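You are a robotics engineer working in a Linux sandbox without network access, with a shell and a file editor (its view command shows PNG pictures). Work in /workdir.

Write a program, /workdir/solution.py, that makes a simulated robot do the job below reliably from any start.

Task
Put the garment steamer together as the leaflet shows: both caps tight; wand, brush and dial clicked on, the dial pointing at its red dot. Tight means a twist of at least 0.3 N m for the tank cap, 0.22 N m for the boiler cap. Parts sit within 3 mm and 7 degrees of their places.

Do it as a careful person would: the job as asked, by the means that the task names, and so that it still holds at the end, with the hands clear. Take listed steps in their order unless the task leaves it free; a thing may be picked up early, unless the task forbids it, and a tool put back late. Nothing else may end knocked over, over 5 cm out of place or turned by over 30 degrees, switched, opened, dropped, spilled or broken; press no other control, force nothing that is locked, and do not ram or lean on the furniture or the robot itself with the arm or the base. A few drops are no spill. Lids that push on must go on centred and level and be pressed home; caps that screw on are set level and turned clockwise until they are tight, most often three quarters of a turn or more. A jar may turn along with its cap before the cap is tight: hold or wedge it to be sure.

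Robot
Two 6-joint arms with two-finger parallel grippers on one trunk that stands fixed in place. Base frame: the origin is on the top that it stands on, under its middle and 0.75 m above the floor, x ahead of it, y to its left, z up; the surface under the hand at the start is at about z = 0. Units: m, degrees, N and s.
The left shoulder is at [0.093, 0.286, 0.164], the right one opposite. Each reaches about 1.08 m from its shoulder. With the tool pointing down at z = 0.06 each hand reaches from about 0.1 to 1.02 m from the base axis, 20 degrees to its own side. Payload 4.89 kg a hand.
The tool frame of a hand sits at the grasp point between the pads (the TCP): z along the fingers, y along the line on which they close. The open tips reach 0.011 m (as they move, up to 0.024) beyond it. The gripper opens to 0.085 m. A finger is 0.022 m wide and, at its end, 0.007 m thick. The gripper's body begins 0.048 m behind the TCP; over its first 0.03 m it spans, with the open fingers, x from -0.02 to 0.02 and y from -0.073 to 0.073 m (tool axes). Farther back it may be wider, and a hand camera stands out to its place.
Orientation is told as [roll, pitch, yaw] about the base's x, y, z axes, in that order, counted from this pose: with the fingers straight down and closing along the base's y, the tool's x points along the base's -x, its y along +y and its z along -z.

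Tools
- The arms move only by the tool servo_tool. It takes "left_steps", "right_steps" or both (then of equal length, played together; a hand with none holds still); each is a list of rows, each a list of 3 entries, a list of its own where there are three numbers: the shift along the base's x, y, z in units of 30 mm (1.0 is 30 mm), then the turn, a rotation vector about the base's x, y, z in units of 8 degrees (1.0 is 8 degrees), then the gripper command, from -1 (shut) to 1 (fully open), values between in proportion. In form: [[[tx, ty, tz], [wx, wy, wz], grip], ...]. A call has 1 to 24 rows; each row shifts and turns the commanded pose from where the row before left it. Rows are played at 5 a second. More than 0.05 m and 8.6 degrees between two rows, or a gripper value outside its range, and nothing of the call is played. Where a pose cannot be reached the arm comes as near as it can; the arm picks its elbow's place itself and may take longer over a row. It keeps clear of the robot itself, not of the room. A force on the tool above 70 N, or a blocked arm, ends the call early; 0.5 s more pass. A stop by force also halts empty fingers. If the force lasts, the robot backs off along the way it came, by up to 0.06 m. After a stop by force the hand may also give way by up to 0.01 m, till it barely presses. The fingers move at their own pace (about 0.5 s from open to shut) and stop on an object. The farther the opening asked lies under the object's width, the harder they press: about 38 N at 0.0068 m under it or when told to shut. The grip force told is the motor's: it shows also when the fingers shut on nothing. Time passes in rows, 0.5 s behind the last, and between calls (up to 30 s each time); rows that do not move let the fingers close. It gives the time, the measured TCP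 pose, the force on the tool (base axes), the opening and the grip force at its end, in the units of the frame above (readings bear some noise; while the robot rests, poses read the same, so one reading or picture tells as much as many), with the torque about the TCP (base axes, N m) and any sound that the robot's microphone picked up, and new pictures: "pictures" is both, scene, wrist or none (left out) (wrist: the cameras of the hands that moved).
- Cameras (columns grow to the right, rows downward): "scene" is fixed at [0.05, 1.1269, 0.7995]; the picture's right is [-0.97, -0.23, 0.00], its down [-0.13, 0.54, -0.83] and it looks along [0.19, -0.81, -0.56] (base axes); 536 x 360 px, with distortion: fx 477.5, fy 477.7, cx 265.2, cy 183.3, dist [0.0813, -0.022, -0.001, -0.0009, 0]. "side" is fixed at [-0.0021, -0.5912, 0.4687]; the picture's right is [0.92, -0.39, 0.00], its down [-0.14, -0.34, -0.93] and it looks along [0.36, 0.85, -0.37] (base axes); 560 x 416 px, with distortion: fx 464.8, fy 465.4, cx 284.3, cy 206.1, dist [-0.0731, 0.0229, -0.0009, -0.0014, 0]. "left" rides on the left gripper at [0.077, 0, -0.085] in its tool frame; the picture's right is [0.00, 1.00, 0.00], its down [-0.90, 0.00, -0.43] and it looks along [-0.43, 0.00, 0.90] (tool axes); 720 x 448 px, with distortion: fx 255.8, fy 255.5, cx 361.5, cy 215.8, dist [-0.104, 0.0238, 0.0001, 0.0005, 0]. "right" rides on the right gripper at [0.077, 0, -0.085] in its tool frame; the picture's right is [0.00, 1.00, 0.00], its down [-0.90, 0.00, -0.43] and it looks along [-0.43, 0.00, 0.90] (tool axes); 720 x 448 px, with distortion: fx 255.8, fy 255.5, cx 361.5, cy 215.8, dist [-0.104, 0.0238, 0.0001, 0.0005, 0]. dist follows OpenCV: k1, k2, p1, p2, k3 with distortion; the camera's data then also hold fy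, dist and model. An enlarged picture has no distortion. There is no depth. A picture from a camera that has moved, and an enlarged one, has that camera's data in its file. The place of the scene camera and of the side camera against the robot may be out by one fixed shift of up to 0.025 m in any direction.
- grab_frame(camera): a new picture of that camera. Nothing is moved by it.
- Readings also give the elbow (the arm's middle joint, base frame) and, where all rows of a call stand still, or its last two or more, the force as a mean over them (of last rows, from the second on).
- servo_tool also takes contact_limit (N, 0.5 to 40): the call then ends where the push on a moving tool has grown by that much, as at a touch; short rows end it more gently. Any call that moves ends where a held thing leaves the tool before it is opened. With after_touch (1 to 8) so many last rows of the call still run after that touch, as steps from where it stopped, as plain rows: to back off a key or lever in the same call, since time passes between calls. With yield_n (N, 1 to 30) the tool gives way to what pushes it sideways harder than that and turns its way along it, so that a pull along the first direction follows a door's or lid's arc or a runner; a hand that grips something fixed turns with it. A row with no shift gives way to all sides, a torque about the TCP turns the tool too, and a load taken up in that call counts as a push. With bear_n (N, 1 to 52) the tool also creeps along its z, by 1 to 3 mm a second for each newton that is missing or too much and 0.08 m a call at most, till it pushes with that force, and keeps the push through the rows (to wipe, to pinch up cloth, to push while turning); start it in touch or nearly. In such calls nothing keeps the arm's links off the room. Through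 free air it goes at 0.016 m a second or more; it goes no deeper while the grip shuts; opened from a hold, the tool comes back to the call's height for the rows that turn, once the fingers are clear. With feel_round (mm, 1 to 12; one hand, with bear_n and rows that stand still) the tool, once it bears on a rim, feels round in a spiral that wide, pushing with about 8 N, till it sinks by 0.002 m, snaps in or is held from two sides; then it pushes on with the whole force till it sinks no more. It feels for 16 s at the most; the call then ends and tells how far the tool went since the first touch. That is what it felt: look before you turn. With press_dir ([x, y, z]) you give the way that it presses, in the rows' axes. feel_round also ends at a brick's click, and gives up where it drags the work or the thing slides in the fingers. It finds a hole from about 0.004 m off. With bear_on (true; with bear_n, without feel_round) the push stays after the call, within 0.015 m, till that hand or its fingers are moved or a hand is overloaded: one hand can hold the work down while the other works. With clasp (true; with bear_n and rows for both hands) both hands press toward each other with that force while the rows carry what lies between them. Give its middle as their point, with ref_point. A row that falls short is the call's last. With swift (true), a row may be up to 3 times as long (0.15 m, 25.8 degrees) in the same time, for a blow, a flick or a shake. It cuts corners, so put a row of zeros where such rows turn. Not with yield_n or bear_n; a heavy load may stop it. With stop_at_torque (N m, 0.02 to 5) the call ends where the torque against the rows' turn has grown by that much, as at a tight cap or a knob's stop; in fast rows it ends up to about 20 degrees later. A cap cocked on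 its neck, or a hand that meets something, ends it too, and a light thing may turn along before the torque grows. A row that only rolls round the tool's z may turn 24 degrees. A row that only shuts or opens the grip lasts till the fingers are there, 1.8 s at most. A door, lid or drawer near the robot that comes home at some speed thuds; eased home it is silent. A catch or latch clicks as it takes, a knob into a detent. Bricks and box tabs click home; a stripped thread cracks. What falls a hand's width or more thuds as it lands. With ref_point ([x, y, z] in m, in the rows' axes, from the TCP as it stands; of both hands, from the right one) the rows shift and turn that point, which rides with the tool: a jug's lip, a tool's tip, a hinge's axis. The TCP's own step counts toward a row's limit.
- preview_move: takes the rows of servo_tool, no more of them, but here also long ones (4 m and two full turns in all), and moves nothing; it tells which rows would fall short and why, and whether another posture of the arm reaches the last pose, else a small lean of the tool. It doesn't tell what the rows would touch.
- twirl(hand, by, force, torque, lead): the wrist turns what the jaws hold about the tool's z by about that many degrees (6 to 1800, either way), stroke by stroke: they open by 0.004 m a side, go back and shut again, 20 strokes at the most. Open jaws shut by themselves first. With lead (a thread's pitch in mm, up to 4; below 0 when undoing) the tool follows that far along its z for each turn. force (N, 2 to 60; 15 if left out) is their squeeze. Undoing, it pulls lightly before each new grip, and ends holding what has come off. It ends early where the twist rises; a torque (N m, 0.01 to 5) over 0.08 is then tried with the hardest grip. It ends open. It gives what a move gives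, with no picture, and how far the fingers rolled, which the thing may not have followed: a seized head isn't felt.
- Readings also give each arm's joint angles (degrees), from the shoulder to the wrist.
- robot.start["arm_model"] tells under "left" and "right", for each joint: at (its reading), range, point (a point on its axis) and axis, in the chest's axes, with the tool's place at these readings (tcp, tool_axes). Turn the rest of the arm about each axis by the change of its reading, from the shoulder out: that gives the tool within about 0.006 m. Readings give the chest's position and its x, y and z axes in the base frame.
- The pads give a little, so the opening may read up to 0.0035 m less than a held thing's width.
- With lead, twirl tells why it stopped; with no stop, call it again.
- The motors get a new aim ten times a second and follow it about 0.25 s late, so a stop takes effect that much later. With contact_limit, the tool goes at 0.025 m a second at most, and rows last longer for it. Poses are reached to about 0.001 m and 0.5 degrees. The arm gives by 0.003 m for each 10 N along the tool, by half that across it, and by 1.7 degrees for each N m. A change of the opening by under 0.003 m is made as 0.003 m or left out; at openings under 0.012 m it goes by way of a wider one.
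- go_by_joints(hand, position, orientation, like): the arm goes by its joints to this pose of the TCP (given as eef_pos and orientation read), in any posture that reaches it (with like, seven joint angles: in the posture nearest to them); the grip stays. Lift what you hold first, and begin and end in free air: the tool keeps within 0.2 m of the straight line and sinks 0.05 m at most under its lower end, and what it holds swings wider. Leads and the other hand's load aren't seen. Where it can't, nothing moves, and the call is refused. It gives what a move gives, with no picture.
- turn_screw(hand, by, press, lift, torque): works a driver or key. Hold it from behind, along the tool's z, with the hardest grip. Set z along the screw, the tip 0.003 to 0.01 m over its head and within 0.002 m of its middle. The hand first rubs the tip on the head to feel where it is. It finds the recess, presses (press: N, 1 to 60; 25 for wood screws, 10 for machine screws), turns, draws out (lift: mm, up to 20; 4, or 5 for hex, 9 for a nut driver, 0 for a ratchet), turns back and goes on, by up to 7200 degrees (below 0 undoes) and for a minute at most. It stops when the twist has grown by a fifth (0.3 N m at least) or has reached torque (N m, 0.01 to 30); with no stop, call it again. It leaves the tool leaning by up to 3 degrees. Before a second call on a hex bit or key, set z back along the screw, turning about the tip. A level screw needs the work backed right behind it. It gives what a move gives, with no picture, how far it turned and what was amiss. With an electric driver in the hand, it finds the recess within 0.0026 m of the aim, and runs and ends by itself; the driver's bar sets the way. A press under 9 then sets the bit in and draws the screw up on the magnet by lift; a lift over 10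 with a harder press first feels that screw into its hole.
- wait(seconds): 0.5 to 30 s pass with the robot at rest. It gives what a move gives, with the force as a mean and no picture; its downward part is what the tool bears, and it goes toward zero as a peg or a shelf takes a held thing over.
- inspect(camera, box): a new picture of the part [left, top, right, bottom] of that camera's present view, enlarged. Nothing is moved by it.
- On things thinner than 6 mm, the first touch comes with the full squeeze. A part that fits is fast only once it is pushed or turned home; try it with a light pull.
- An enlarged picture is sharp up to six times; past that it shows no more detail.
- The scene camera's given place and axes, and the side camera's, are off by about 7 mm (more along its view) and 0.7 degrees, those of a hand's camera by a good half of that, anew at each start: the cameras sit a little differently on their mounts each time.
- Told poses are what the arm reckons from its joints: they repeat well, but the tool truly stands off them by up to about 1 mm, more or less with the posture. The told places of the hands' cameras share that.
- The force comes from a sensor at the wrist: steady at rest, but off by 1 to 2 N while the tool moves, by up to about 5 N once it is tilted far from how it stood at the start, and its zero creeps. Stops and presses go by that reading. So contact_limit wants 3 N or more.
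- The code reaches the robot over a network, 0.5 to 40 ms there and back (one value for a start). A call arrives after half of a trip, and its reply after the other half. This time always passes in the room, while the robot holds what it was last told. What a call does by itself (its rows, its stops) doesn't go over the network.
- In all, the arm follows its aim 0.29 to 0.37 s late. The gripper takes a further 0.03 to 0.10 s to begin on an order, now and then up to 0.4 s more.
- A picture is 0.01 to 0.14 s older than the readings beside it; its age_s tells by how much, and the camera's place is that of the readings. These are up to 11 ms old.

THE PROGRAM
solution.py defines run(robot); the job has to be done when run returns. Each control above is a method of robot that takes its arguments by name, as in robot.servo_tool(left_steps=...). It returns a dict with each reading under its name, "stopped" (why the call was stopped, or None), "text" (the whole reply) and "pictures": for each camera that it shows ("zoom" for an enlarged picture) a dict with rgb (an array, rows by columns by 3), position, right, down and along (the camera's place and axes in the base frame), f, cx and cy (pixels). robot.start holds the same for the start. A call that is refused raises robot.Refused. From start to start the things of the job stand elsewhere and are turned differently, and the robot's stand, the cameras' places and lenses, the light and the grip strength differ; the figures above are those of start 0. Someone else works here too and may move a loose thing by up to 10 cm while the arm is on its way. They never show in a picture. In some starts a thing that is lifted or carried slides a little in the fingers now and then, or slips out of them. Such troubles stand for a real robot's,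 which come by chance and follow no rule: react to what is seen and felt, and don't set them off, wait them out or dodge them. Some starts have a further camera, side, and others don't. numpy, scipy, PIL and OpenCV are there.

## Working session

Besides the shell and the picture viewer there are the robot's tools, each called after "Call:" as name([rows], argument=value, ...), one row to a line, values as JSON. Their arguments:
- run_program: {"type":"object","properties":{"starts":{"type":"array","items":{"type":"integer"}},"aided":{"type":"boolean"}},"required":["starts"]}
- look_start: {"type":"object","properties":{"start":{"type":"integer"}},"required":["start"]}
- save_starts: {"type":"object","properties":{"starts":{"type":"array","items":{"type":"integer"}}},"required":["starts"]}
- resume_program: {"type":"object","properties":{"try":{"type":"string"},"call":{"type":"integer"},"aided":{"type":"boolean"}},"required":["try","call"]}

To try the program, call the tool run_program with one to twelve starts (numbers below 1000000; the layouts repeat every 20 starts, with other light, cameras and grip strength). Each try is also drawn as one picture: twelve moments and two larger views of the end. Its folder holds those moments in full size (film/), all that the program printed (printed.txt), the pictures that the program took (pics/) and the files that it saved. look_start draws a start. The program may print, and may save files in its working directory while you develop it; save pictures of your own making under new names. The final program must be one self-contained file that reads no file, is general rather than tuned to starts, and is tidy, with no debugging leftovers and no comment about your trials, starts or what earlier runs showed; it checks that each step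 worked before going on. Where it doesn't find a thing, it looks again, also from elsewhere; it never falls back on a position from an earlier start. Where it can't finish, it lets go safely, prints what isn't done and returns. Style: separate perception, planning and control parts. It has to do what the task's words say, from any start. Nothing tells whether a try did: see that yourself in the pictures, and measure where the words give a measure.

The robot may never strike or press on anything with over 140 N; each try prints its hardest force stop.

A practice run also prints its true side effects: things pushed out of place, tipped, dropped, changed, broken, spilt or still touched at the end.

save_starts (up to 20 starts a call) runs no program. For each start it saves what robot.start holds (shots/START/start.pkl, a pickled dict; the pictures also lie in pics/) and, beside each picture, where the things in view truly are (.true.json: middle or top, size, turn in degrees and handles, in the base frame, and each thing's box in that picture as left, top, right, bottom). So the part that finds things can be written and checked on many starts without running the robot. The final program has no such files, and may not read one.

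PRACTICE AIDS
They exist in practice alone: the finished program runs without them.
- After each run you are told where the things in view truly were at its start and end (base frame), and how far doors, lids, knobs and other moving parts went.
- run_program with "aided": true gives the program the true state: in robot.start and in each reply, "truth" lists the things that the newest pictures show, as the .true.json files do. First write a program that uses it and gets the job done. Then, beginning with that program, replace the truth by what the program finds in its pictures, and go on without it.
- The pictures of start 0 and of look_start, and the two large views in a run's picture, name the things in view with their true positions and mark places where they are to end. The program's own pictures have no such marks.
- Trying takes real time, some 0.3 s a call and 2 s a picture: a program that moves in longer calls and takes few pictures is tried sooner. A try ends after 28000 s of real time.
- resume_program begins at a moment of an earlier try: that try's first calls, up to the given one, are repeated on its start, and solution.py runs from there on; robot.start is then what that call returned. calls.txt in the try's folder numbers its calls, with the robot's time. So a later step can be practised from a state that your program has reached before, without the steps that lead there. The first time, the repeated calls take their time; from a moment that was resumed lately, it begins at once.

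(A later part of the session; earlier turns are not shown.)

Call:
run_program(starts=[72,73,74,75,76,77,79,80,81,82,83,84], aided=true)

```text
start 72: the program ran to its end; ended at 506 s after 280 calls; force stops 0; side effects: none; picture: runs/026_start72/film.png
truly, at the start (base frame, m): steamer base middle [0.271, 0.086, 0.036], turned -101.0 degrees; limescale trap middle [0.245, 0.328, 0.032], turned -90.0 degrees; seal ring middle [0.224, -0.112, 0.008], turned -47.0 degrees; water tank middle [0.415, 0.3, 0.045], turned -90.0 degrees; filter cartridge middle [0.33, 0.326, 0.039], turned -90.0 degrees; boiler cap middle [0.289, -0.1, 0.022], turned -90.0 degrees; steam dial middle [0.211, 0.282, 0.012], turned -140.0 degrees; tank cap middle [0.285, 0.28, 0.02], turned -90.0 degrees; steam wand middle [0.425, -0.1, 0.072], turned -90.0 degrees; fabric brush middle [0.357, -0.1, 0.013], turned -90.0 degrees; front flap middle [0.57, 0.533, 0.295], turned to 0.0 degrees (shut 0.0, open 90.0); front flap middle [0.575, 0.523, 0.379], turned to 0.0 degrees (shut 0.0, open 90.0); front flap middle [0.572, 0.537, 0.211], turned to 0.0 degrees (shut 0.0, open 90.0); steamer leaflet middle [0.687, 0.106, 0.3], turned -91.0 degrees; front flap middle [0.569, 0.506, 0.462], turned to 0.0 degrees (shut 0.0, open 90.0); front flap middle [0.578, 0.165, 0.127], turned to 0.0 degrees (shut 0.0, open 90.0)
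truly, at the end (base frame, m): steamer base middle [0.268, 0.086, 0.036], turned -111.0 degrees; limescale trap middle [0.284, 0.066, 0.06], turned -110.0 degrees; seal ring middle [0.284, 0.065, 0.054], turned -16.0 degrees; water tank middle [0.289, 0.143, 0.091], turned -110.0 degrees; filter cartridge middle [0.288, 0.143, 0.112], turned -96.0 degrees; boiler cap middle [0.284, 0.066, 0.075], turned 81.0 degrees; steam dial middle [0.224, 0.055, 0.059], turned -108.0 degrees; tank cap middle [0.289, 0.143, 0.137], turned 136.0 degrees; steam wand middle [0.262, 0.009, 0.118], turned -111.0 degrees; fabric brush middle [0.258, 0.011, 0.18], turned -111.0 degrees; wand tray middle [0.325, -0.1, 0.011], turned -90.0 degrees; front flap middle [0.578, 0.165, 0.127], turned to 0.0 degrees (shut 0.0, open 90.0); tank tray middle [0.325, 0.3, 0.012], turned -90.0 degrees; front flap middle [0.571, 0.166, 0.043], turned to 0.0 degrees (shut 0.0, open 90.0); bagged grey top middle [0.279, -0.341, 0.033], turned -91.0 degrees; steamer leaflet middle [0.687, 0.106, 0.3], turned -91.0 degrees
truly, parts that move: front flap turns from 0 (shut) to 90 (open) degrees: 0 at the start, 0 to 0 on the way, 0 at the end; front flap turns from 0 (shut) to 90 (open) degrees: 0 at the start, 0 to 0 on the way, 0 at the end; front flap turns from 0 (shut) to 90 (open) degrees: 0 at the start, 0 to 0 on the way, 0 at the end; front flap turns from 0 (shut) to 90 (open) degrees: 0 at the start, 0 to 0 on the way, 0 at the end; front flap turns from 0 (shut) to 90 (open) degrees: 0 at the start, 0 to 0 on the way, 0 at the end; front flap turns from 0 (shut) to 90 (open) degrees: 0 at the start, 0 to 0 on the way, 0 at the end; front flap turns from 0 (shut) to 90 (open) degrees: 0 at the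 start, 0 to 0 on the way, 0 at the end; front flap turns from 0 (shut) to 90 (open) degrees: 0 at the start, 0 to 0 on the way, 0 at the end
108s #63 seal ring: stopped in row 9 (right hand): the held thing left the tool; the commanded pose is now the measured one
506s #280 The steamer is put together.

start 73: the program ran to its end; ended at 481 s after 256 calls; force stops 0; side effects: none; picture: runs/026_start73/film.png
truly, at the start (base frame, m): steamer base middle [0.195, 0.083, 0.036], turned 173.0 degrees; limescale trap middle [0.245, 0.328, 0.032], turned -90.0 degrees; seal ring middle [0.217, -0.067, 0.008], turned -87.0 degrees; water tank middle [0.415, 0.3, 0.045], turned -90.0 degrees; filter cartridge middle [0.33, 0.326, 0.039], turned -90.0 degrees; boiler cap middle [0.289, -0.062, 0.022], turned -87.0 degrees; steam dial middle [0.211, 0.282, 0.012], turned -140.0 degrees; tank cap middle [0.285, 0.28, 0.02], turned -90.0 degrees; steam wand middle [0.425, -0.054, 0.072], turned -87.0 degrees; fabric brush middle [0.356, -0.058, 0.013], turned -87.0 degrees; steamer leaflet middle [0.69, 0.108, 0.3], turned -90.0 degrees; front flap middle [0.575, 0.523, 0.379], turned to 0.0 degrees (shut 0.0, open 90.0); front flap middle [0.569, 0.506, 0.462], turned to 0.0 degrees (shut 0.0, open 90.0); front flap middle [0.57, 0.533, 0.295], turned to 0.0 degrees (shut 0.0, open 90.0); front flap middle [0.569, 0.498, 0.546], turned to 0.0 degrees (shut 0.0, open 90.0); dust flap middle [0.73, -0.003, 0.132], turned to 0.0 degrees (shut 0.0, open 60.0)
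truly, at the end (base frame, m): steamer base middle [0.195, 0.08, 0.036], turned 168.0 degrees; limescale trap middle [0.178, 0.062, 0.06], turned -102.0 degrees; seal ring middle [0.177, 0.062, 0.054], turned -98.0 degrees; water tank middle [0.254, 0.068, 0.091], turned 169.0 degrees; filter cartridge middle [0.254, 0.069, 0.112], turned -100.0 degrees; boiler cap middle [0.177, 0.062, 0.075], turned -51.0 degrees; steam dial middle [0.157, 0.119, 0.059], turned 169.0 degrees; tank cap middle [0.254, 0.068, 0.137], turned -135.0 degrees; steam wand middle [0.118, 0.074, 0.118], turned 169.0 degrees; fabric brush middle [0.119, 0.078, 0.18], turned 169.0 degrees; wand tray middle [0.325, -0.06, 0.011], turned -87.0 degrees; tank tray middle [0.325, 0.3, 0.012], turned -90.0 degrees
truly, parts that move: front flap turns from 0 (shut) to 90 (open) degrees: 0 at the start, 0 to 0 on the way, 0 at the end; front flap turns from 0 (shut) to 90 (open) degrees: 0 at the start, 0 to 0 on the way, 0 at the end; front flap turns from 0 (shut) to 90 (open) degrees: 0 at the start, 0 to 0 on the way, 0 at the end; front flap turns from 0 (shut) to 90 (open) degrees: 0 at the start, 0 to 0 on the way, 0 at the end; dust flap turns from 0 (shut) to 60 (open) degrees: 0 at the start, 0 to 0 on the way, 0 at the end; front flap turns from 0 (shut) to 90 (open) degrees: 0 at the start, 0 to 0 on the way, 0 at the end; front flap turns from 0 (shut) to 90 (open) degrees: 0 at the start, 0 to 0 on the way, 0 at the end; front flap turns from 0 (shut) to 90 (open) degrees: 0 at the start, 0 to 0 on the way, 0 at the end
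481s #256 The steamer is put together.

start 74: the program ran to its end; ended at 488 s after 259 calls; force stops 0; side effects: none; picture: runs/026_start74/film.png
truly, at the start (base frame, m): steamer base middle [0.259, 0.1, 0.036], turned 74.0 degrees; limescale trap middle [0.245, 0.328, 0.032], turned -90.0 degrees; seal ring middle [0.227, -0.09, 0.008], turned -89.0 degrees; water tank middle [0.415, 0.3, 0.045], turned -90.0 degrees; filter cartridge middle [0.33, 0.326, 0.039], turned -90.0 degrees; boiler cap middle [0.299, -0.089, 0.022], turned -89.0 degrees; steam dial middle [0.211, 0.282, 0.012], turned -140.0 degrees; tank cap middle [0.285, 0.28, 0.02], turned -90.0 degrees; steam wand middle [0.435, -0.087, 0.072], turned -89.0 degrees; fabric brush middle [0.367, -0.088, 0.013], turned -89.0 degrees; steamer leaflet middle [0.69, 0.108, 0.3], turned -90.0 degrees; front flap middle [0.575, 0.523, 0.379], turned to 0.0 degrees (shut 0.0, open 90.0); front flap middle [0.569, 0.506, 0.462], turned to 0.0 degrees (shut 0.0, open 90.0); front flap middle [0.57, 0.533, 0.295], turned to 0.0 degrees (shut 0.0, open 90.0); dust flap middle [0.73, -0.003, 0.132], turned to 0.0 degrees (shut 0.0, open 60.0); front flap middle [0.569, 0.498, 0.546], turned to 0.0 degrees (shut 0.0, open 90.0)
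truly, at the end (base frame, m): steamer base middle [0.258, 0.099, 0.036], turned 72.0 degrees; limescale trap middle [0.241, 0.119, 0.06], turned -98.0 degrees; seal ring middle [0.242, 0.119, 0.054], turned -78.0 degrees; water tank middle [0.24, 0.042, 0.091], turned 73.0 degrees; filter cartridge middle [0.24, 0.041, 0.112], turned -97.0 degrees; boiler cap middle [0.242, 0.119, 0.075], turned -25.0 degrees; steam dial middle [0.301, 0.133, 0.059], turned 71.0 degrees; tank cap middle [0.24, 0.042, 0.137], turned -51.0 degrees; steam wand middle [0.26, 0.176, 0.118], turned 72.0 degrees; fabric brush middle [0.265, 0.175, 0.18], turned 72.0 degrees; tank tray middle [0.325, 0.3, 0.012], turned -90.0 degrees; front flap middle [0.579, 0.165, 0.127], turned to 0.0 degrees (shut 0.0, open 90.0); front flap middle [0.573, 0.166, 0.043], turned to 0.0 degrees (shut 0.0, open 90.0); wand tray middle [0.335, -0.088, 0.011], turned -89.0 degrees; steamer leaflet middle [0.69, 0.108, 0.3], turned -90.0 degrees; bagged navy top middle [0.317, 0.527, 0.032], turned -88.0 degrees
truly, parts that move: front flap turns from 0 (shut) to 90 (open) degrees: 0 at the start, 0 to 0 on the way, 0 at the end; front flap turns from 0 (shut) to 90 (open) degrees: 0 at the start, 0 to 0 on the way, 0 at the end; front flap turns from 0 (shut) to 90 (open) degrees: 0 at the start, 0 to 0 on the way, 0 at the end; dust flap turns from 0 (shut) to 60 (open) degrees: 0 at the start, 0 to 0 on the way, 0 at the end; front flap turns from 0 (shut) to 90 (open) degrees: 0 at the start, 0 to 0 on the way, 0 at the end; front flap turns from 0 (shut) to 90 (open) degrees: 0 at the start, 0 to 0 on the way, 0 at the end; front flap turns from 0 (shut) to 90 (open) degrees: 0 at the start, 0 to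 0 on the way, 0 at the end; front flap turns from 0 (shut) to 90 (open) degrees: 0 at the start, 0 to 0 on the way, 0 at the end
488s #259 The steamer is put together.

start 75: the program ran to its end; ended at 531 s after 284 calls; force stops 0; side effects: none; picture: runs/026_start75/film.png
truly, at the start (base frame, m): steamer base middle [0.273, 0.082, 0.036], turned -167.0 degrees; limescale trap middle [0.245, 0.328, 0.032], turned -90.0 degrees; seal ring middle [0.221, -0.087, 0.008], turned -89.0 degrees; water tank middle [0.415, 0.3, 0.045], turned -90.0 degrees; filter cartridge middle [0.33, 0.326, 0.039], turned -90.0 degrees; boiler cap middle [0.288, -0.098, 0.022], turned 6.0 degrees; steam dial middle [0.211, 0.282, 0.012], turned -140.0 degrees; tank cap middle [0.285, 0.28, 0.02], turned -90.0 degrees; steam wand middle [0.429, -0.082, 0.072], turned -89.0 degrees; fabric brush middle [0.361, -0.084, 0.013], turned -89.0 degrees; front flap middle [0.57, 0.533, 0.295], turned to 0.0 degrees (shut 0.0, open 90.0); front flap middle [0.575, 0.523, 0.379], turned to 0.0 degrees (shut 0.0, open 90.0); front flap middle [0.572, 0.537, 0.211], turned to 0.0 degrees (shut 0.0, open 90.0); front flap middle [0.569, 0.506, 0.462], turned to 0.0 degrees (shut 0.0, open 90.0); steamer leaflet middle [0.69, 0.108, 0.3], turned -90.0 degrees; front flap middle [0.578, 0.54, 0.127], turned to 0.0 degrees (shut 0.0, open 90.0)
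truly, at the end (base frame, m): steamer base middle [0.273, 0.08, 0.036], turned -171.0 degrees; limescale trap middle [0.263, 0.056, 0.06], turned -110.0 degrees; seal ring middle [0.263, 0.057, 0.054], turned -89.0 degrees; water tank middle [0.332, 0.09, 0.091], turned -169.0 degrees; filter cartridge middle [0.333, 0.091, 0.112], turned -98.0 degrees; boiler cap middle [0.263, 0.056, 0.075], turned 20.0 degrees; steam dial middle [0.224, 0.102, 0.059], turned -170.0 degrees; tank cap middle [0.332, 0.09, 0.137], turned -143.0 degrees; steam wand middle [0.204, 0.046, 0.118], turned -170.0 degrees; fabric brush middle [0.203, 0.051, 0.18], turned -171.0 degrees; wand tray middle [0.329, -0.085, 0.011], turned -89.0 degrees; tank tray middle [0.325, 0.3, 0.012], turned -90.0 degrees; front flap middle [0.579, 0.165, 0.127], turned to 0.0 degrees (shut 0.0, open 90.0)
truly, parts that move: front flap turns from 0 (shut) to 90 (open) degrees: 0 at the start, 0 to 0 on the way, 0 at the end; front flap turns from 0 (shut) to 90 (open) degrees: 0 at the start, 0 to 0 on the way, 0 at the end; front flap turns from 0 (shut) to 90 (open) degrees: 0 at the start, 0 to 0 on the way, 0 at the end; front flap turns from 0 (shut) to 90 (open) degrees: 0 at the start, 0 to 0 on the way, 0 at the end; front flap turns from 0 (shut) to 90 (open) degrees: 0 at the start, 0 to 0 on the way, 0 at the end; front flap turns from 0 (shut) to 90 (open) degrees: 0 at the start, 0 to 0 on the way, 0 at the end; front flap turns from 0 (shut) to 90 (open) degrees: 0 at the start, 0 to 0 on the way, 0 at the end; front flap turns from 0 (shut) to 90 (open) degrees: 0 at the start, 0 to 0 on the way, 0 at the end
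39s #27 base: the base did not stay in its place
531s #284 The steamer is put together.

start 76: the program ran to its end; ended at 474 s after 258 calls; force stops 0; side effects: none; picture: runs/026_start76/film.png
truly, at the start (base frame, m): steamer base middle [0.234, 0.106, 0.036], turned -76.0 degrees; limescale trap middle [0.245, 0.328, 0.032], turned -90.0 degrees; seal ring middle [0.217, -0.1, 0.008], turned -90.0 degrees; water tank middle [0.415, 0.3, 0.045], turned -90.0 degrees; filter cartridge middle [0.33, 0.326, 0.039], turned -90.0 degrees; boiler cap middle [0.289, -0.1, 0.022], turned -90.0 degrees; steam dial middle [0.211, 0.282, 0.012], turned -140.0 degrees; tank cap middle [0.285, 0.28, 0.02], turned -90.0 degrees; steam wand middle [0.425, -0.1, 0.072], turned -90.0 degrees; fabric brush middle [0.357, -0.1, 0.013], turned -90.0 degrees; front flap middle [0.57, 0.533, 0.295], turned to 0.0 degrees (shut 0.0, open 90.0); front flap middle [0.575, 0.523, 0.379], turned to 0.0 degrees (shut 0.0, open 90.0); front flap middle [0.572, 0.537, 0.211], turned to 0.0 degrees (shut 0.0, open 90.0); front flap middle [0.569, 0.506, 0.462], turned to 0.0 degrees (shut 0.0, open 90.0); steamer leaflet middle [0.682, 0.108, 0.3], turned -90.0 degrees; front flap middle [0.578, 0.54, 0.127], turned to 0.0 degrees (shut 0.0, open 90.0)
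truly, at the end (base frame, m): steamer base middle [0.232, 0.105, 0.036], turned -80.0 degrees; limescale trap middle [0.257, 0.095, 0.06], turned -99.0 degrees; seal ring middle [0.256, 0.094, 0.054], turned -120.0 degrees; water tank middle [0.221, 0.163, 0.091], turned -79.0 degrees; filter cartridge middle [0.22, 0.163, 0.112], turned -89.0 degrees; boiler cap middle [0.256, 0.095, 0.075], turned -61.0 degrees; steam dial middle [0.211, 0.055, 0.059], turned -79.0 degrees; tank cap middle [0.221, 0.163, 0.137], turned -133.0 degrees; steam wand middle [0.267, 0.036, 0.118], turned -79.0 degrees; fabric brush middle [0.263, 0.035, 0.18], turned -79.0 degrees; wand tray middle [0.325, -0.1, 0.011], turned -90.0 degrees; front flap middle [0.572, 0.164, 0.127], turned to 0.0 degrees (shut 0.0, open 90.0); tank tray middle [0.325, 0.3, 0.012], turned -90.0 degrees; front flap middle [0.565, 0.166, 0.043], turned to 0.0 degrees (shut 0.0, open 90.0); steamer leaflet middle [0.682, 0.108, 0.3], turned -90.0 degrees
truly, parts that move: front flap turns from 0 (shut) to 90 (open) degrees: 0 at the start, 0 to 0 on the way, 0 at the end; front flap turns from 0 (shut) to 90 (open) degrees: 0 at the start, 0 to 0 on the way, 0 at the end; front flap turns from 0 (shut) to 90 (open) degrees: 0 at the start, 0 to 0 on the way, 0 at the end; front flap turns from 0 (shut) to 90 (open) degrees: 0 at the start, 0 to 0 on the way, 0 at the end; front flap turns from 0 (shut) to 90 (open) degrees: 0 at the start, 0 to 0 on the way, 0 at the end; mailer box lid turns from 0 (shut) to 112 (open) degrees: -0 at the start, -0 to -0 on the way, -0 at the end; front flap turns from 0 (shut) to 90 (open) degrees: 0 at the start, 0 to 0 on the way, 0 at the end; front flap turns from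 0 (shut) to 90 (open) degrees: 0 at the start, 0 to 0 on the way, 0 at the end
474s #258 The steamer is put together.

start 77: the program ran to its end; ended at 486 s after 254 calls; force stops 0; side effects: none; picture: runs/026_start77/film.png
truly, at the start (base frame, m): steamer base middle [0.263, 0.032, 0.036], turned 173.0 degrees; limescale trap middle [0.245, 0.278, 0.032], turned -90.0 degrees; seal ring middle [0.224, -0.135, 0.008], turned -90.0 degrees; water tank middle [0.415, 0.25, 0.045], turned -90.0 degrees; filter cartridge middle [0.33, 0.276, 0.039], turned -90.0 degrees; boiler cap middle [0.296, -0.135, 0.022], turned -90.0 degrees; steam dial middle [0.211, 0.232, 0.012], turned -140.0 degrees; tank cap middle [0.285, 0.23, 0.02], turned -90.0 degrees; steam wand middle [0.432, -0.134, 0.072], turned -90.0 degrees; fabric brush middle [0.364, -0.135, 0.013], turned -90.0 degrees; steamer leaflet middle [0.681, 0.056, 0.3], turned -90.0 degrees; front flap middle [0.575, 0.473, 0.379], turned to 0.0 degrees (shut 0.0, open 90.0); front flap middle [0.57, 0.483, 0.295], turned to 0.0 degrees (shut 0.0, open 90.0); front flap middle [0.569, 0.456, 0.462], turned to 0.0 degrees (shut 0.0, open 90.0); front flap middle [0.572, 0.487, 0.211], turned to 0.0 degrees (shut 0.0, open 90.0); dust flap middle [0.722, -0.055, 0.132], turned to 0.0 degrees (shut 0.0, open 60.0)
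truly, at the end (base frame, m): steamer base middle [0.262, 0.03, 0.036], turned 166.0 degrees; limescale trap middle [0.244, 0.012, 0.06], turned -117.0 degrees; seal ring middle [0.243, 0.012, 0.054], turned -84.0 degrees; water tank middle [0.32, 0.016, 0.091], turned 167.0 degrees; filter cartridge middle [0.321, 0.015, 0.112], turned -99.0 degrees; boiler cap middle [0.243, 0.012, 0.075], turned -52.0 degrees; steam dial middle [0.226, 0.07, 0.059], turned 167.0 degrees; tank cap middle [0.32, 0.016, 0.137], turned -147.0 degrees; steam wand middle [0.185, 0.026, 0.118], turned 167.0 degrees; fabric brush middle [0.186, 0.03, 0.18], turned 166.0 degrees; wand tray middle [0.332, -0.135, 0.011], turned -90.0 degrees; tank tray middle [0.325, 0.25, 0.012], turned -90.0 degrees; front flap middle [0.57, 0.112, 0.127], turned to 0.0 degrees (shut 0.0, open 90.0)
truly, parts that move: front flap turns from 0 (shut) to 90 (open) degrees: 0 at the start, 0 to 0 on the way, 0 at the end; front flap turns from 0 (shut) to 90 (open) degrees: 0 at the start, 0 to 0 on the way, 0 at the end; front flap turns from 0 (shut) to 90 (open) degrees: 0 at the start, 0 to 0 on the way, 0 at the end; front flap turns from 0 (shut) to 90 (open) degrees: 0 at the start, 0 to 0 on the way, 0 at the end; dust flap turns from 0 (shut) to 60 (open) degrees: 0 at the start, 0 to 0 on the way, 0 at the end; front flap turns from 0 (shut) to 90 (open) degrees: 0 at the start, 0 to 0 on the way, 0 at the end; front flap turns from 0 (shut) to 90 (open) degrees: 0 at the start, 0 to 0 on the way, 0 at the end; front flap turns from 0 (shut) to 90 (open) degrees: 0 at the start, 0 to 0 on the way, 0 at the end
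486s #254 The steamer is put together.

start 79: the program ran to its end; ended at 573 s after 288 calls; force stops 0; side effects: none; picture: runs/026_start79/film.png
truly, at the start (base frame, m): steamer base middle [0.317, 0.107, 0.036], turned 154.0 degrees; limescale trap middle [0.245, 0.328, 0.032], turned -90.0 degrees; seal ring middle [0.223, -0.084, 0.008], turned -87.0 degrees; water tank middle [0.415, 0.3, 0.045], turned -90.0 degrees; filter cartridge middle [0.33, 0.326, 0.039], turned -90.0 degrees; boiler cap middle [0.295, -0.081, 0.022], turned -87.0 degrees; steam dial middle [0.211, 0.282, 0.012], turned -140.0 degrees; tank cap middle [0.285, 0.28, 0.02], turned -90.0 degrees; steam wand middle [0.431, -0.074, 0.072], turned -87.0 degrees; fabric brush middle [0.363, -0.077, 0.013], turned -87.0 degrees; front flap middle [0.57, 0.533, 0.295], turned to 0.0 degrees (shut 0.0, open 90.0); front flap middle [0.572, 0.537, 0.211], turned to 0.0 degrees (shut 0.0, open 90.0); front flap middle [0.575, 0.523, 0.379], turned to 0.0 degrees (shut 0.0, open 90.0); steamer leaflet middle [0.69, 0.108, 0.3], turned -90.0 degrees; front flap middle [0.578, 0.54, 0.127], turned to 0.0 degrees (shut 0.0, open 90.0); front flap middle [0.569, 0.506, 0.462], turned to 0.0 degrees (shut 0.0, open 90.0)
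truly, at the end (base frame, m): steamer base middle [0.316, 0.105, 0.036], turned 148.0 degrees; limescale trap middle [0.293, 0.093, 0.06], turned -111.0 degrees; seal ring middle [0.293, 0.094, 0.054], turned -108.0 degrees; water tank middle [0.368, 0.073, 0.091], turned 149.0 degrees; filter cartridge middle [0.369, 0.073, 0.112], turned -102.0 degrees; boiler cap middle [0.293, 0.093, 0.075], turned 62.0 degrees; steam dial middle [0.294, 0.154, 0.059], turned 147.0 degrees; tank cap middle [0.368, 0.073, 0.137], turned -146.0 degrees; steam wand middle [0.242, 0.125, 0.118], turned 149.0 degrees; fabric brush middle [0.244, 0.129, 0.18], turned 148.0 degrees; tank tray middle [0.325, 0.3, 0.012], turned -90.0 degrees; wand tray middle [0.331, -0.079, 0.011], turned -87.0 degrees; front flap middle [0.579, 0.165, 0.127], turned to 0.0 degrees (shut 0.0, open 90.0); front flap middle [0.573, 0.166, 0.043], turned to 0.0 degrees (shut 0.0, open 90.0); steamer leaflet middle [0.69, 0.108, 0.3], turned -90.0 degrees
truly, parts that move: front flap turns from 0 (shut) to 90 (open) degrees: 0 at the start, 0 to 0 on the way, 0 at the end; front flap turns from 0 (shut) to 90 (open) degrees: 0 at the start, 0 to 0 on the way, 0 at the end; front flap turns from 0 (shut) to 90 (open) degrees: 0 at the start, 0 to 0 on the way, 0 at the end; front flap turns from 0 (shut) to 90 (open) degrees: 0 at the start, 0 to 0 on the way, 0 at the end; front flap turns from 0 (shut) to 90 (open) degrees: 0 at the start, 0 to 0 on the way, 0 at the end; front flap turns from 0 (shut) to 90 (open) degrees: 0 at the start, 0 to 0 on the way, 0 at the end; front flap turns from 0 (shut) to 90 (open) degrees: 0 at the start, 0 to 0 on the way, 0 at the end; dust flap turns from 0 (shut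) to 60 (open) degrees: 0 at the start, 0 to 0 on the way, 0 at the end
137s #83 boiler cap: it has moved
573s #288 The steamer is put together.

start 80: the program ran to its end; ended at 492 s after 257 calls; force stops 0; side effects: none; picture: runs/026_start80/film.png
truly, at the start (base frame, m): steamer base middle [0.32, 0.087, 0.036], turned 159.0 degrees; limescale trap middle [0.245, 0.328, 0.032], turned -90.0 degrees; seal ring middle [0.219, -0.068, 0.008], turned -91.0 degrees; water tank middle [0.415, 0.3, 0.045], turned -90.0 degrees; filter cartridge middle [0.33, 0.326, 0.039], turned -90.0 degrees; boiler cap middle [0.287, -0.051, 0.022], turned 80.0 degrees; steam dial middle [0.211, 0.282, 0.012], turned -140.0 degrees; tank cap middle [0.285, 0.28, 0.02], turned -90.0 degrees; steam wand middle [0.427, -0.07, 0.072], turned -91.0 degrees; fabric brush middle [0.359, -0.069, 0.013], turned -91.0 degrees; front flap middle [0.57, 0.533, 0.295], turned to 0.0 degrees (shut 0.0, open 90.0); front flap middle [0.572, 0.537, 0.211], turned to 0.0 degrees (shut 0.0, open 90.0); front flap middle [0.575, 0.523, 0.379], turned to 0.0 degrees (shut 0.0, open 90.0); front flap middle [0.569, 0.506, 0.462], turned to 0.0 degrees (shut 0.0, open 90.0); front flap middle [0.578, 0.54, 0.127], turned to 0.0 degrees (shut 0.0, open 90.0); mailer box middle [0.718, 0.533, 0.294], turned -90.0 degrees
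truly, at the end (base frame, m): steamer base middle [0.322, 0.093, 0.036], turned 148.0 degrees; limescale trap middle [0.299, 0.081, 0.06], turned -123.0 degrees; seal ring middle [0.299, 0.081, 0.054], turned -103.0 degrees; water tank middle [0.373, 0.061, 0.091], turned 149.0 degrees; filter cartridge middle [0.373, 0.062, 0.112], turned -110.0 degrees; boiler cap middle [0.299, 0.082, 0.075], turned 59.0 degrees; steam dial middle [0.3, 0.142, 0.059], turned 152.0 degrees; tank cap middle [0.373, 0.061, 0.137], turned -142.0 degrees; steam wand middle [0.248, 0.114, 0.118], turned 148.0 degrees; fabric brush middle [0.25, 0.117, 0.18], turned 148.0 degrees; tank tray middle [0.325, 0.3, 0.012], turned -90.0 degrees; wand tray middle [0.327, -0.069, 0.011], turned -91.0 degrees; front flap middle [0.579, 0.165, 0.127], turned to 0.0 degrees (shut 0.0, open 90.0); front flap middle [0.573, 0.166, 0.043], turned to 0.0 degrees (shut 0.0, open 90.0); steamer leaflet middle [0.69, 0.108, 0.3], turned -90.0 degrees
truly, parts that move: front flap turns from 0 (shut) to 90 (open) degrees: 0 at the start, 0 to 0 on the way, 0 at the end; front flap turns from 0 (shut) to 90 (open) degrees: 0 at the start, 0 to 0 on the way, 0 at the end; front flap turns from 0 (shut) to 90 (open) degrees: 0 at the start, 0 to 0 on the way, 0 at the end; front flap turns from 0 (shut) to 90 (open) degrees: 0 at the start, 0 to 0 on the way, 0 at the end; front flap turns from 0 (shut) to 90 (open) degrees: 0 at the start, 0 to 0 on the way, 0 at the end; front flap turns from 0 (shut) to 90 (open) degrees: 0 at the start, 0 to 0 on the way, 0 at the end; front flap turns from 0 (shut) to 90 (open) degrees: 0 at the start, 0 to 0 on the way, 0 at the end; front flap turns from 0 (shut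) to 90 (open) degrees: 0 at the start, 0 to 0 on the way, 0 at the end
492s #257 The steamer is put together.

start 81: the program ran to its end; ended at 392 s after 195 calls; force stops 0; side effects: none; picture: runs/026_start81/film.png
truly, at the start (base frame, m): steamer base middle [0.322, 0.104, 0.036], turned 71.0 degrees; limescale trap middle [0.245, 0.328, 0.032], turned -90.0 degrees; seal ring middle [0.221, -0.084, 0.008], turned -92.0 degrees; water tank middle [0.415, 0.3, 0.045], turned -90.0 degrees; filter cartridge middle [0.33, 0.326, 0.039], turned -90.0 degrees; boiler cap middle [0.293, -0.086, 0.022], turned -92.0 degrees; steam dial middle [0.211, 0.282, 0.012], turned -140.0 degrees; tank cap middle [0.285, 0.28, 0.02], turned -90.0 degrees; steam wand middle [0.429, -0.089, 0.072], turned -92.0 degrees; fabric brush middle [0.361, -0.088, 0.013], turned -92.0 degrees; front flap middle [0.575, 0.523, 0.379], turned to 0.0 degrees (shut 0.0, open 90.0); front flap middle [0.57, 0.533, 0.295], turned to 0.0 degrees (shut 0.0, open 90.0); front flap middle [0.569, 0.506, 0.462], turned to 0.0 degrees (shut 0.0, open 90.0); front flap middle [0.572, 0.537, 0.211], turned to 0.0 degrees (shut 0.0, open 90.0); steamer leaflet middle [0.69, 0.108, 0.3], turned -90.0 degrees; front flap middle [0.569, 0.498, 0.546], turned to 0.0 degrees (shut 0.0, open 90.0)
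truly, at the end (base frame, m): steamer base middle [0.319, 0.103, 0.036], turned 68.0 degrees; limescale trap middle [0.303, 0.123, 0.06], turned -102.0 degrees; seal ring middle [0.303, 0.124, 0.054], turned -42.0 degrees; water tank middle [0.415, 0.3, 0.045], turned -90.0 degrees; filter cartridge middle [0.33, 0.326, 0.039], turned -90.0 degrees; boiler cap middle [0.304, 0.124, 0.075], turned -87.0 degrees; steam dial middle [0.364, 0.133, 0.059], turned 74.0 degrees; tank cap middle [0.285, 0.28, 0.02], turned -90.0 degrees; steam wand middle [0.429, -0.089, 0.072], turned -92.0 degrees; fabric brush middle [0.361, -0.087, 0.013], turned -92.0 degrees; steamer leaflet middle [0.69, 0.108, 0.3], turned -90.0 degrees; wand tray middle [0.329, -0.087, 0.011], turned -92.0 degrees; front flap middle [0.579, 0.165, 0.127], turned to 0.0 degrees (shut 0.0, open 90.0); dust flap middle [0.73, -0.003, 0.132], turned to 0.0 degrees (shut 0.0, open 60.0)
truly, parts that move: front flap turns from 0 (shut) to 90 (open) degrees: 0 at the start, 0 to 0 on the way, 0 at the end; front flap turns from 0 (shut) to 90 (open) degrees: 0 at the start, 0 to 0 on the way, 0 at the end; front flap turns from 0 (shut) to 90 (open) degrees: 0 at the start, 0 to 0 on the way, 0 at the end; front flap turns from 0 (shut) to 90 (open) degrees: 0 at the start, 0 to 0 on the way, 0 at the end; front flap turns from 0 (shut) to 90 (open) degrees: 0 at the start, 0 to 0 on the way, 0 at the end; front flap turns from 0 (shut) to 90 (open) degrees: 0 at the start, 0 to 0 on the way, 0 at the end; front flap turns from 0 (shut) to 90 (open) degrees: 0 at the start, 0 to 0 on the way, 0 at the end; front flap turns from 0 (shut) to 90 (open) degrees: 0 at the start, 0 to 0 on the way, 0 at the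 end
251s #127 dial: it is not home
275s #144 dial: it is not home
285s #151 dial: it has moved
333s #178 dial: the dial is nowhere to be seen
372s #192 dial: it cannot be reached
388s #193 dial: it cannot be reached
391s #194 Stopped: gave up on the dial
392s #195 Not done: dial, water tank, filter, tank cap, wand, brush

start 82: the program ran to its end; ended at 528 s after 286 calls; force stops 0; side effects: none; picture: runs/026_start82/film.png
truly, at the start (base frame, m): steamer base middle [0.294, 0.108, 0.036], turned -108.0 degrees; limescale trap middle [0.245, 0.328, 0.032], turned -90.0 degrees; seal ring middle [0.217, -0.1, 0.008], turned -90.0 degrees; water tank middle [0.415, 0.3, 0.045], turned -90.0 degrees; filter cartridge middle [0.33, 0.326, 0.039], turned -90.0 degrees; boiler cap middle [0.289, -0.1, 0.022], turned -90.0 degrees; steam dial middle [0.211, 0.282, 0.012], turned -140.0 degrees; tank cap middle [0.285, 0.28, 0.02], turned -90.0 degrees; steam wand middle [0.425, -0.1, 0.072], turned -90.0 degrees; fabric brush middle [0.357, -0.1, 0.013], turned -90.0 degrees; front flap middle [0.57, 0.533, 0.295], turned to 0.0 degrees (shut 0.0, open 90.0); front flap middle [0.575, 0.523, 0.379], turned to 0.0 degrees (shut 0.0, open 90.0); front flap middle [0.572, 0.537, 0.211], turned to 0.0 degrees (shut 0.0, open 90.0); front flap middle [0.569, 0.506, 0.462], turned to 0.0 degrees (shut 0.0, open 90.0); steamer leaflet middle [0.69, 0.108, 0.3], turned -90.0 degrees; front flap middle [0.578, 0.54, 0.127], turned to 0.0 degrees (shut 0.0, open 90.0)
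truly, at the end (base frame, m): steamer base middle [0.292, 0.106, 0.036], turned -111.0 degrees; limescale trap middle [0.308, 0.085, 0.06], turned -114.0 degrees; seal ring middle [0.307, 0.086, 0.054], turned -82.0 degrees; water tank middle [0.314, 0.162, 0.091], turned -110.0 degrees; filter cartridge middle [0.313, 0.162, 0.112], turned -101.0 degrees; boiler cap middle [0.308, 0.085, 0.075], turned 90.0 degrees; steam dial middle [0.248, 0.075, 0.059], turned -108.0 degrees; tank cap middle [0.314, 0.162, 0.137], turned -133.0 degrees; steam wand middle [0.286, 0.03, 0.118], turned -111.0 degrees; fabric brush middle [0.282, 0.031, 0.18], turned -111.0 degrees; wand tray middle [0.325, -0.1, 0.011], turned -90.0 degrees; front flap middle [0.579, 0.165, 0.127], turned to 0.0 degrees (shut 0.0, open 90.0); tank tray middle [0.325, 0.3, 0.012], turned -90.0 degrees; front flap middle [0.573, 0.166, 0.043], turned to 0.0 degrees (shut 0.0, open 90.0); steamer leaflet middle [0.69, 0.108, 0.3], turned -90.0 degrees; bagged grey top middle [0.279, -0.341, 0.033], turned -91.0 degrees
truly, parts that move: front flap turns from 0 (shut) to 90 (open) degrees: 0 at the start, 0 to 0 on the way, 0 at the end; front flap turns from 0 (shut) to 90 (open) degrees: 0 at the start, 0 to 0 on the way, 0 at the end; front flap turns from 0 (shut) to 90 (open) degrees: 0 at the start, 0 to 0 on the way, 0 at the end; front flap turns from 0 (shut) to 90 (open) degrees: 0 at the start, 0 to 0 on the way, 0 at the end; front flap turns from 0 (shut) to 90 (open) degrees: 0 at the start, 0 to 0 on the way, 0 at the end; mailer box lid turns from 0 (shut) to 112 (open) degrees: -0 at the start, -0 to -0 on the way, -0 at the end; front flap turns from 0 (shut) to 90 (open) degrees: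 0 at the start, 0 to 0 on the way, 0 at the end; front flap turns from 0 (shut) to 90 (open) degrees: 0 at the start, 0 to 0 on the way, 0 at the end
68s #37 limescale trap: stopped in row 6 (right hand): the held thing left the tool; the commanded pose is now the measured one
528s #286 The steamer is put together.

start 83: the program ran to its end; ended at 551 s after 293 calls; force stops 1, the hardest at 70 N; side effects: none; picture: runs/026_start83/film.png
truly, at the start (base frame, m): steamer base middle [0.204, 0.108, 0.036], turned 23.0 degrees; limescale trap middle [0.245, 0.328, 0.032], turned -90.0 degrees; seal ring middle [0.224, -0.094, 0.008], turned -176.0 degrees; water tank middle [0.415, 0.3, 0.045], turned -90.0 degrees; filter cartridge middle [0.33, 0.326, 0.039], turned -90.0 degrees; boiler cap middle [0.291, -0.053, 0.022], turned -17.0 degrees; steam dial middle [0.211, 0.282, 0.012], turned -140.0 degrees; tank cap middle [0.285, 0.28, 0.02], turned -90.0 degrees; steam wand middle [0.433, -0.088, 0.072], turned -94.0 degrees; fabric brush middle [0.364, -0.083, 0.013], turned -94.0 degrees; front flap middle [0.579, 0.165, 0.127], turned to 0.0 degrees (shut 0.0, open 90.0); front flap middle [0.575, 0.523, 0.379], turned to 0.0 degrees (shut 0.0, open 90.0); steamer leaflet middle [0.69, 0.108, 0.3], turned -90.0 degrees; front flap middle [0.569, 0.506, 0.462], turned to 0.0 degrees (shut 0.0, open 90.0); front flap middle [0.57, 0.533, 0.295], turned to 0.0 degrees (shut 0.0, open 90.0); front flap middle [0.569, 0.498, 0.546], turned to 0.0 degrees (shut 0.0, open 90.0)
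truly, at the end (base frame, m): steamer base middle [0.202, 0.109, 0.036], turned 20.0 degrees; limescale trap middle [0.208, 0.135, 0.06], turned -100.0 degrees; seal ring middle [0.207, 0.134, 0.054], turned -155.0 degrees; water tank middle [0.146, 0.088, 0.091], turned 21.0 degrees; filter cartridge middle [0.145, 0.087, 0.112], turned -87.0 degrees; boiler cap middle [0.208, 0.134, 0.075], turned 160.0 degrees; steam dial middle [0.255, 0.096, 0.059], turned 20.0 degrees; tank cap middle [0.146, 0.088, 0.137], turned 53.0 degrees; steam wand middle [0.264, 0.154, 0.118], turned 20.0 degrees; fabric brush middle [0.266, 0.15, 0.18], turned 20.0 degrees; tank tray middle [0.325, 0.3, 0.012], turned -90.0 degrees; front flap middle [0.579, 0.165, 0.127], turned to 0.0 degrees (shut 0.0, open 90.0); wand tray middle [0.333, -0.081, 0.011], turned -94.0 degrees; front flap middle [0.573, 0.166, 0.043], turned to 0.0 degrees (shut 0.0, open 90.0); steamer leaflet middle [0.69, 0.108, 0.3], turned -90.0 degrees; bagged navy top middle [0.317, 0.527, 0.032], turned -88.0 degrees
truly, parts that move: front flap turns from 0 (shut) to 90 (open) degrees: 0 at the start, 0 to 0 on the way, 0 at the end; front flap turns from 0 (shut) to 90 (open) degrees: 0 at the start, 0 to 0 on the way, 0 at the end; front flap turns from 0 (shut) to 90 (open) degrees: 0 at the start, 0 to 0 on the way, 0 at the end; front flap turns from 0 (shut) to 90 (open) degrees: 0 at the start, 0 to 0 on the way, 0 at the end; front flap turns from 0 (shut) to 90 (open) degrees: 0 at the start, 0 to 0 on the way, 0 at the end; front flap turns from 0 (shut) to 90 (open) degrees: 0 at the start, 0 to 0 on the way, 0 at the end; front flap turns from 0 (shut) to 90 (open) degrees: 0 at the start,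 0 to 0 on the way, 0 at the end; dust flap turns from 0 (shut) to 60 (open) degrees: 0 at the start, 0 to 0 on the way, 0 at the end
95s #59 seal ring: it is not properly in the fingers
551s #293 The steamer is put together.

start 84: the program ran to its end; ended at 556 s after 276 calls; force stops 0; side effects: none; picture: runs/026_start84/film.png
truly, at the start (base frame, m): steamer base middle [0.304, 0.106, 0.036], turned -64.0 degrees; limescale trap middle [0.245, 0.328, 0.032], turned -90.0 degrees; seal ring middle [0.225, -0.084, 0.008], turned -89.0 degrees; water tank middle [0.415, 0.3, 0.045], turned -90.0 degrees; filter cartridge middle [0.33, 0.326, 0.039], turned -90.0 degrees; boiler cap middle [0.297, -0.083, 0.022], turned -89.0 degrees; steam dial middle [0.211, 0.282, 0.012], turned -140.0 degrees; tank cap middle [0.285, 0.28, 0.02], turned -90.0 degrees; steam wand middle [0.433, -0.081, 0.072], turned -89.0 degrees; fabric brush middle [0.364, -0.082, 0.013], turned -89.0 degrees; front flap middle [0.57, 0.533, 0.295], turned to 0.0 degrees (shut 0.0, open 90.0); front flap middle [0.575, 0.523, 0.379], turned to 0.0 degrees (shut 0.0, open 90.0); front flap middle [0.572, 0.537, 0.211], turned to 0.0 degrees (shut 0.0, open 90.0); front flap middle [0.569, 0.506, 0.462], turned to 0.0 degrees (shut 0.0, open 90.0); front flap middle [0.578, 0.54, 0.127], turned to 0.0 degrees (shut 0.0, open 90.0); steamer leaflet middle [0.69, 0.108, 0.3], turned -90.0 degrees
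truly, at the end (base frame, m): steamer base middle [0.302, 0.101, 0.036], turned -68.0 degrees; limescale trap middle [0.328, 0.096, 0.06], turned -108.0 degrees; water tank middle [0.279, 0.156, 0.091], turned -67.0 degrees; filter cartridge middle [0.279, 0.155, 0.112], turned -101.0 degrees; boiler cap middle [0.328, 0.096, 0.075], turned -52.0 degrees; steam dial middle [0.291, 0.048, 0.059], turned -67.0 degrees; tank cap middle [0.279, 0.156, 0.137], turned -144.0 degrees; steam wand middle [0.35, 0.04, 0.118], turned -68.0 degrees; fabric brush middle [0.346, 0.039, 0.18], turned -68.0 degrees; wand tray middle [0.333, -0.082, 0.011], turned -89.0 degrees; front flap middle [0.579, 0.165, 0.127], turned to 0.0 degrees (shut 0.0, open 90.0); steamer leaflet middle [0.69, 0.108, 0.3], turned -90.0 degrees; front flap middle [0.573, 0.166, 0.043], turned to 0.0 degrees (shut 0.0, open 90.0); tank tray middle [0.325, 0.3, 0.012], turned -90.0 degrees; dust flap middle [0.73, -0.003, 0.132], turned to 0.0 degrees (shut 0.0, open 60.0); mailer box lid middle [0.728, 0.164, 0.166], turned to -0.0 degrees (shut 0.0, open 112.0)
truly, parts that move: front flap turns from 0 (shut) to 90 (open) degrees: 0 at the start, 0 to 0 on the way, 0 at the end; front flap turns from 0 (shut) to 90 (open) degrees: 0 at the start, 0 to 0 on the way, 0 at the end; front flap turns from 0 (shut) to 90 (open) degrees: 0 at the start, 0 to 0 on the way, 0 at the end; front flap turns from 0 (shut) to 90 (open) degrees: 0 at the start, 0 to 0 on the way, 0 at the end; front flap turns from 0 (shut) to 90 (open) degrees: 0 at the start, 0 to 0 on the way, 0 at the end; front flap turns from 0 (shut) to 90 (open) degrees: 0 at the start, 0 to 0 on the way, 0 at the end; front flap turns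 from 0 (shut) to 90 (open) degrees: 0 at the start, 0 to 0 on the way, 0 at the end; front flap turns from 0 (shut) to 90 (open) degrees: 0 at the start, 0 to 0 on the way, 0 at the end
556s #276 The steamer is put together.
```

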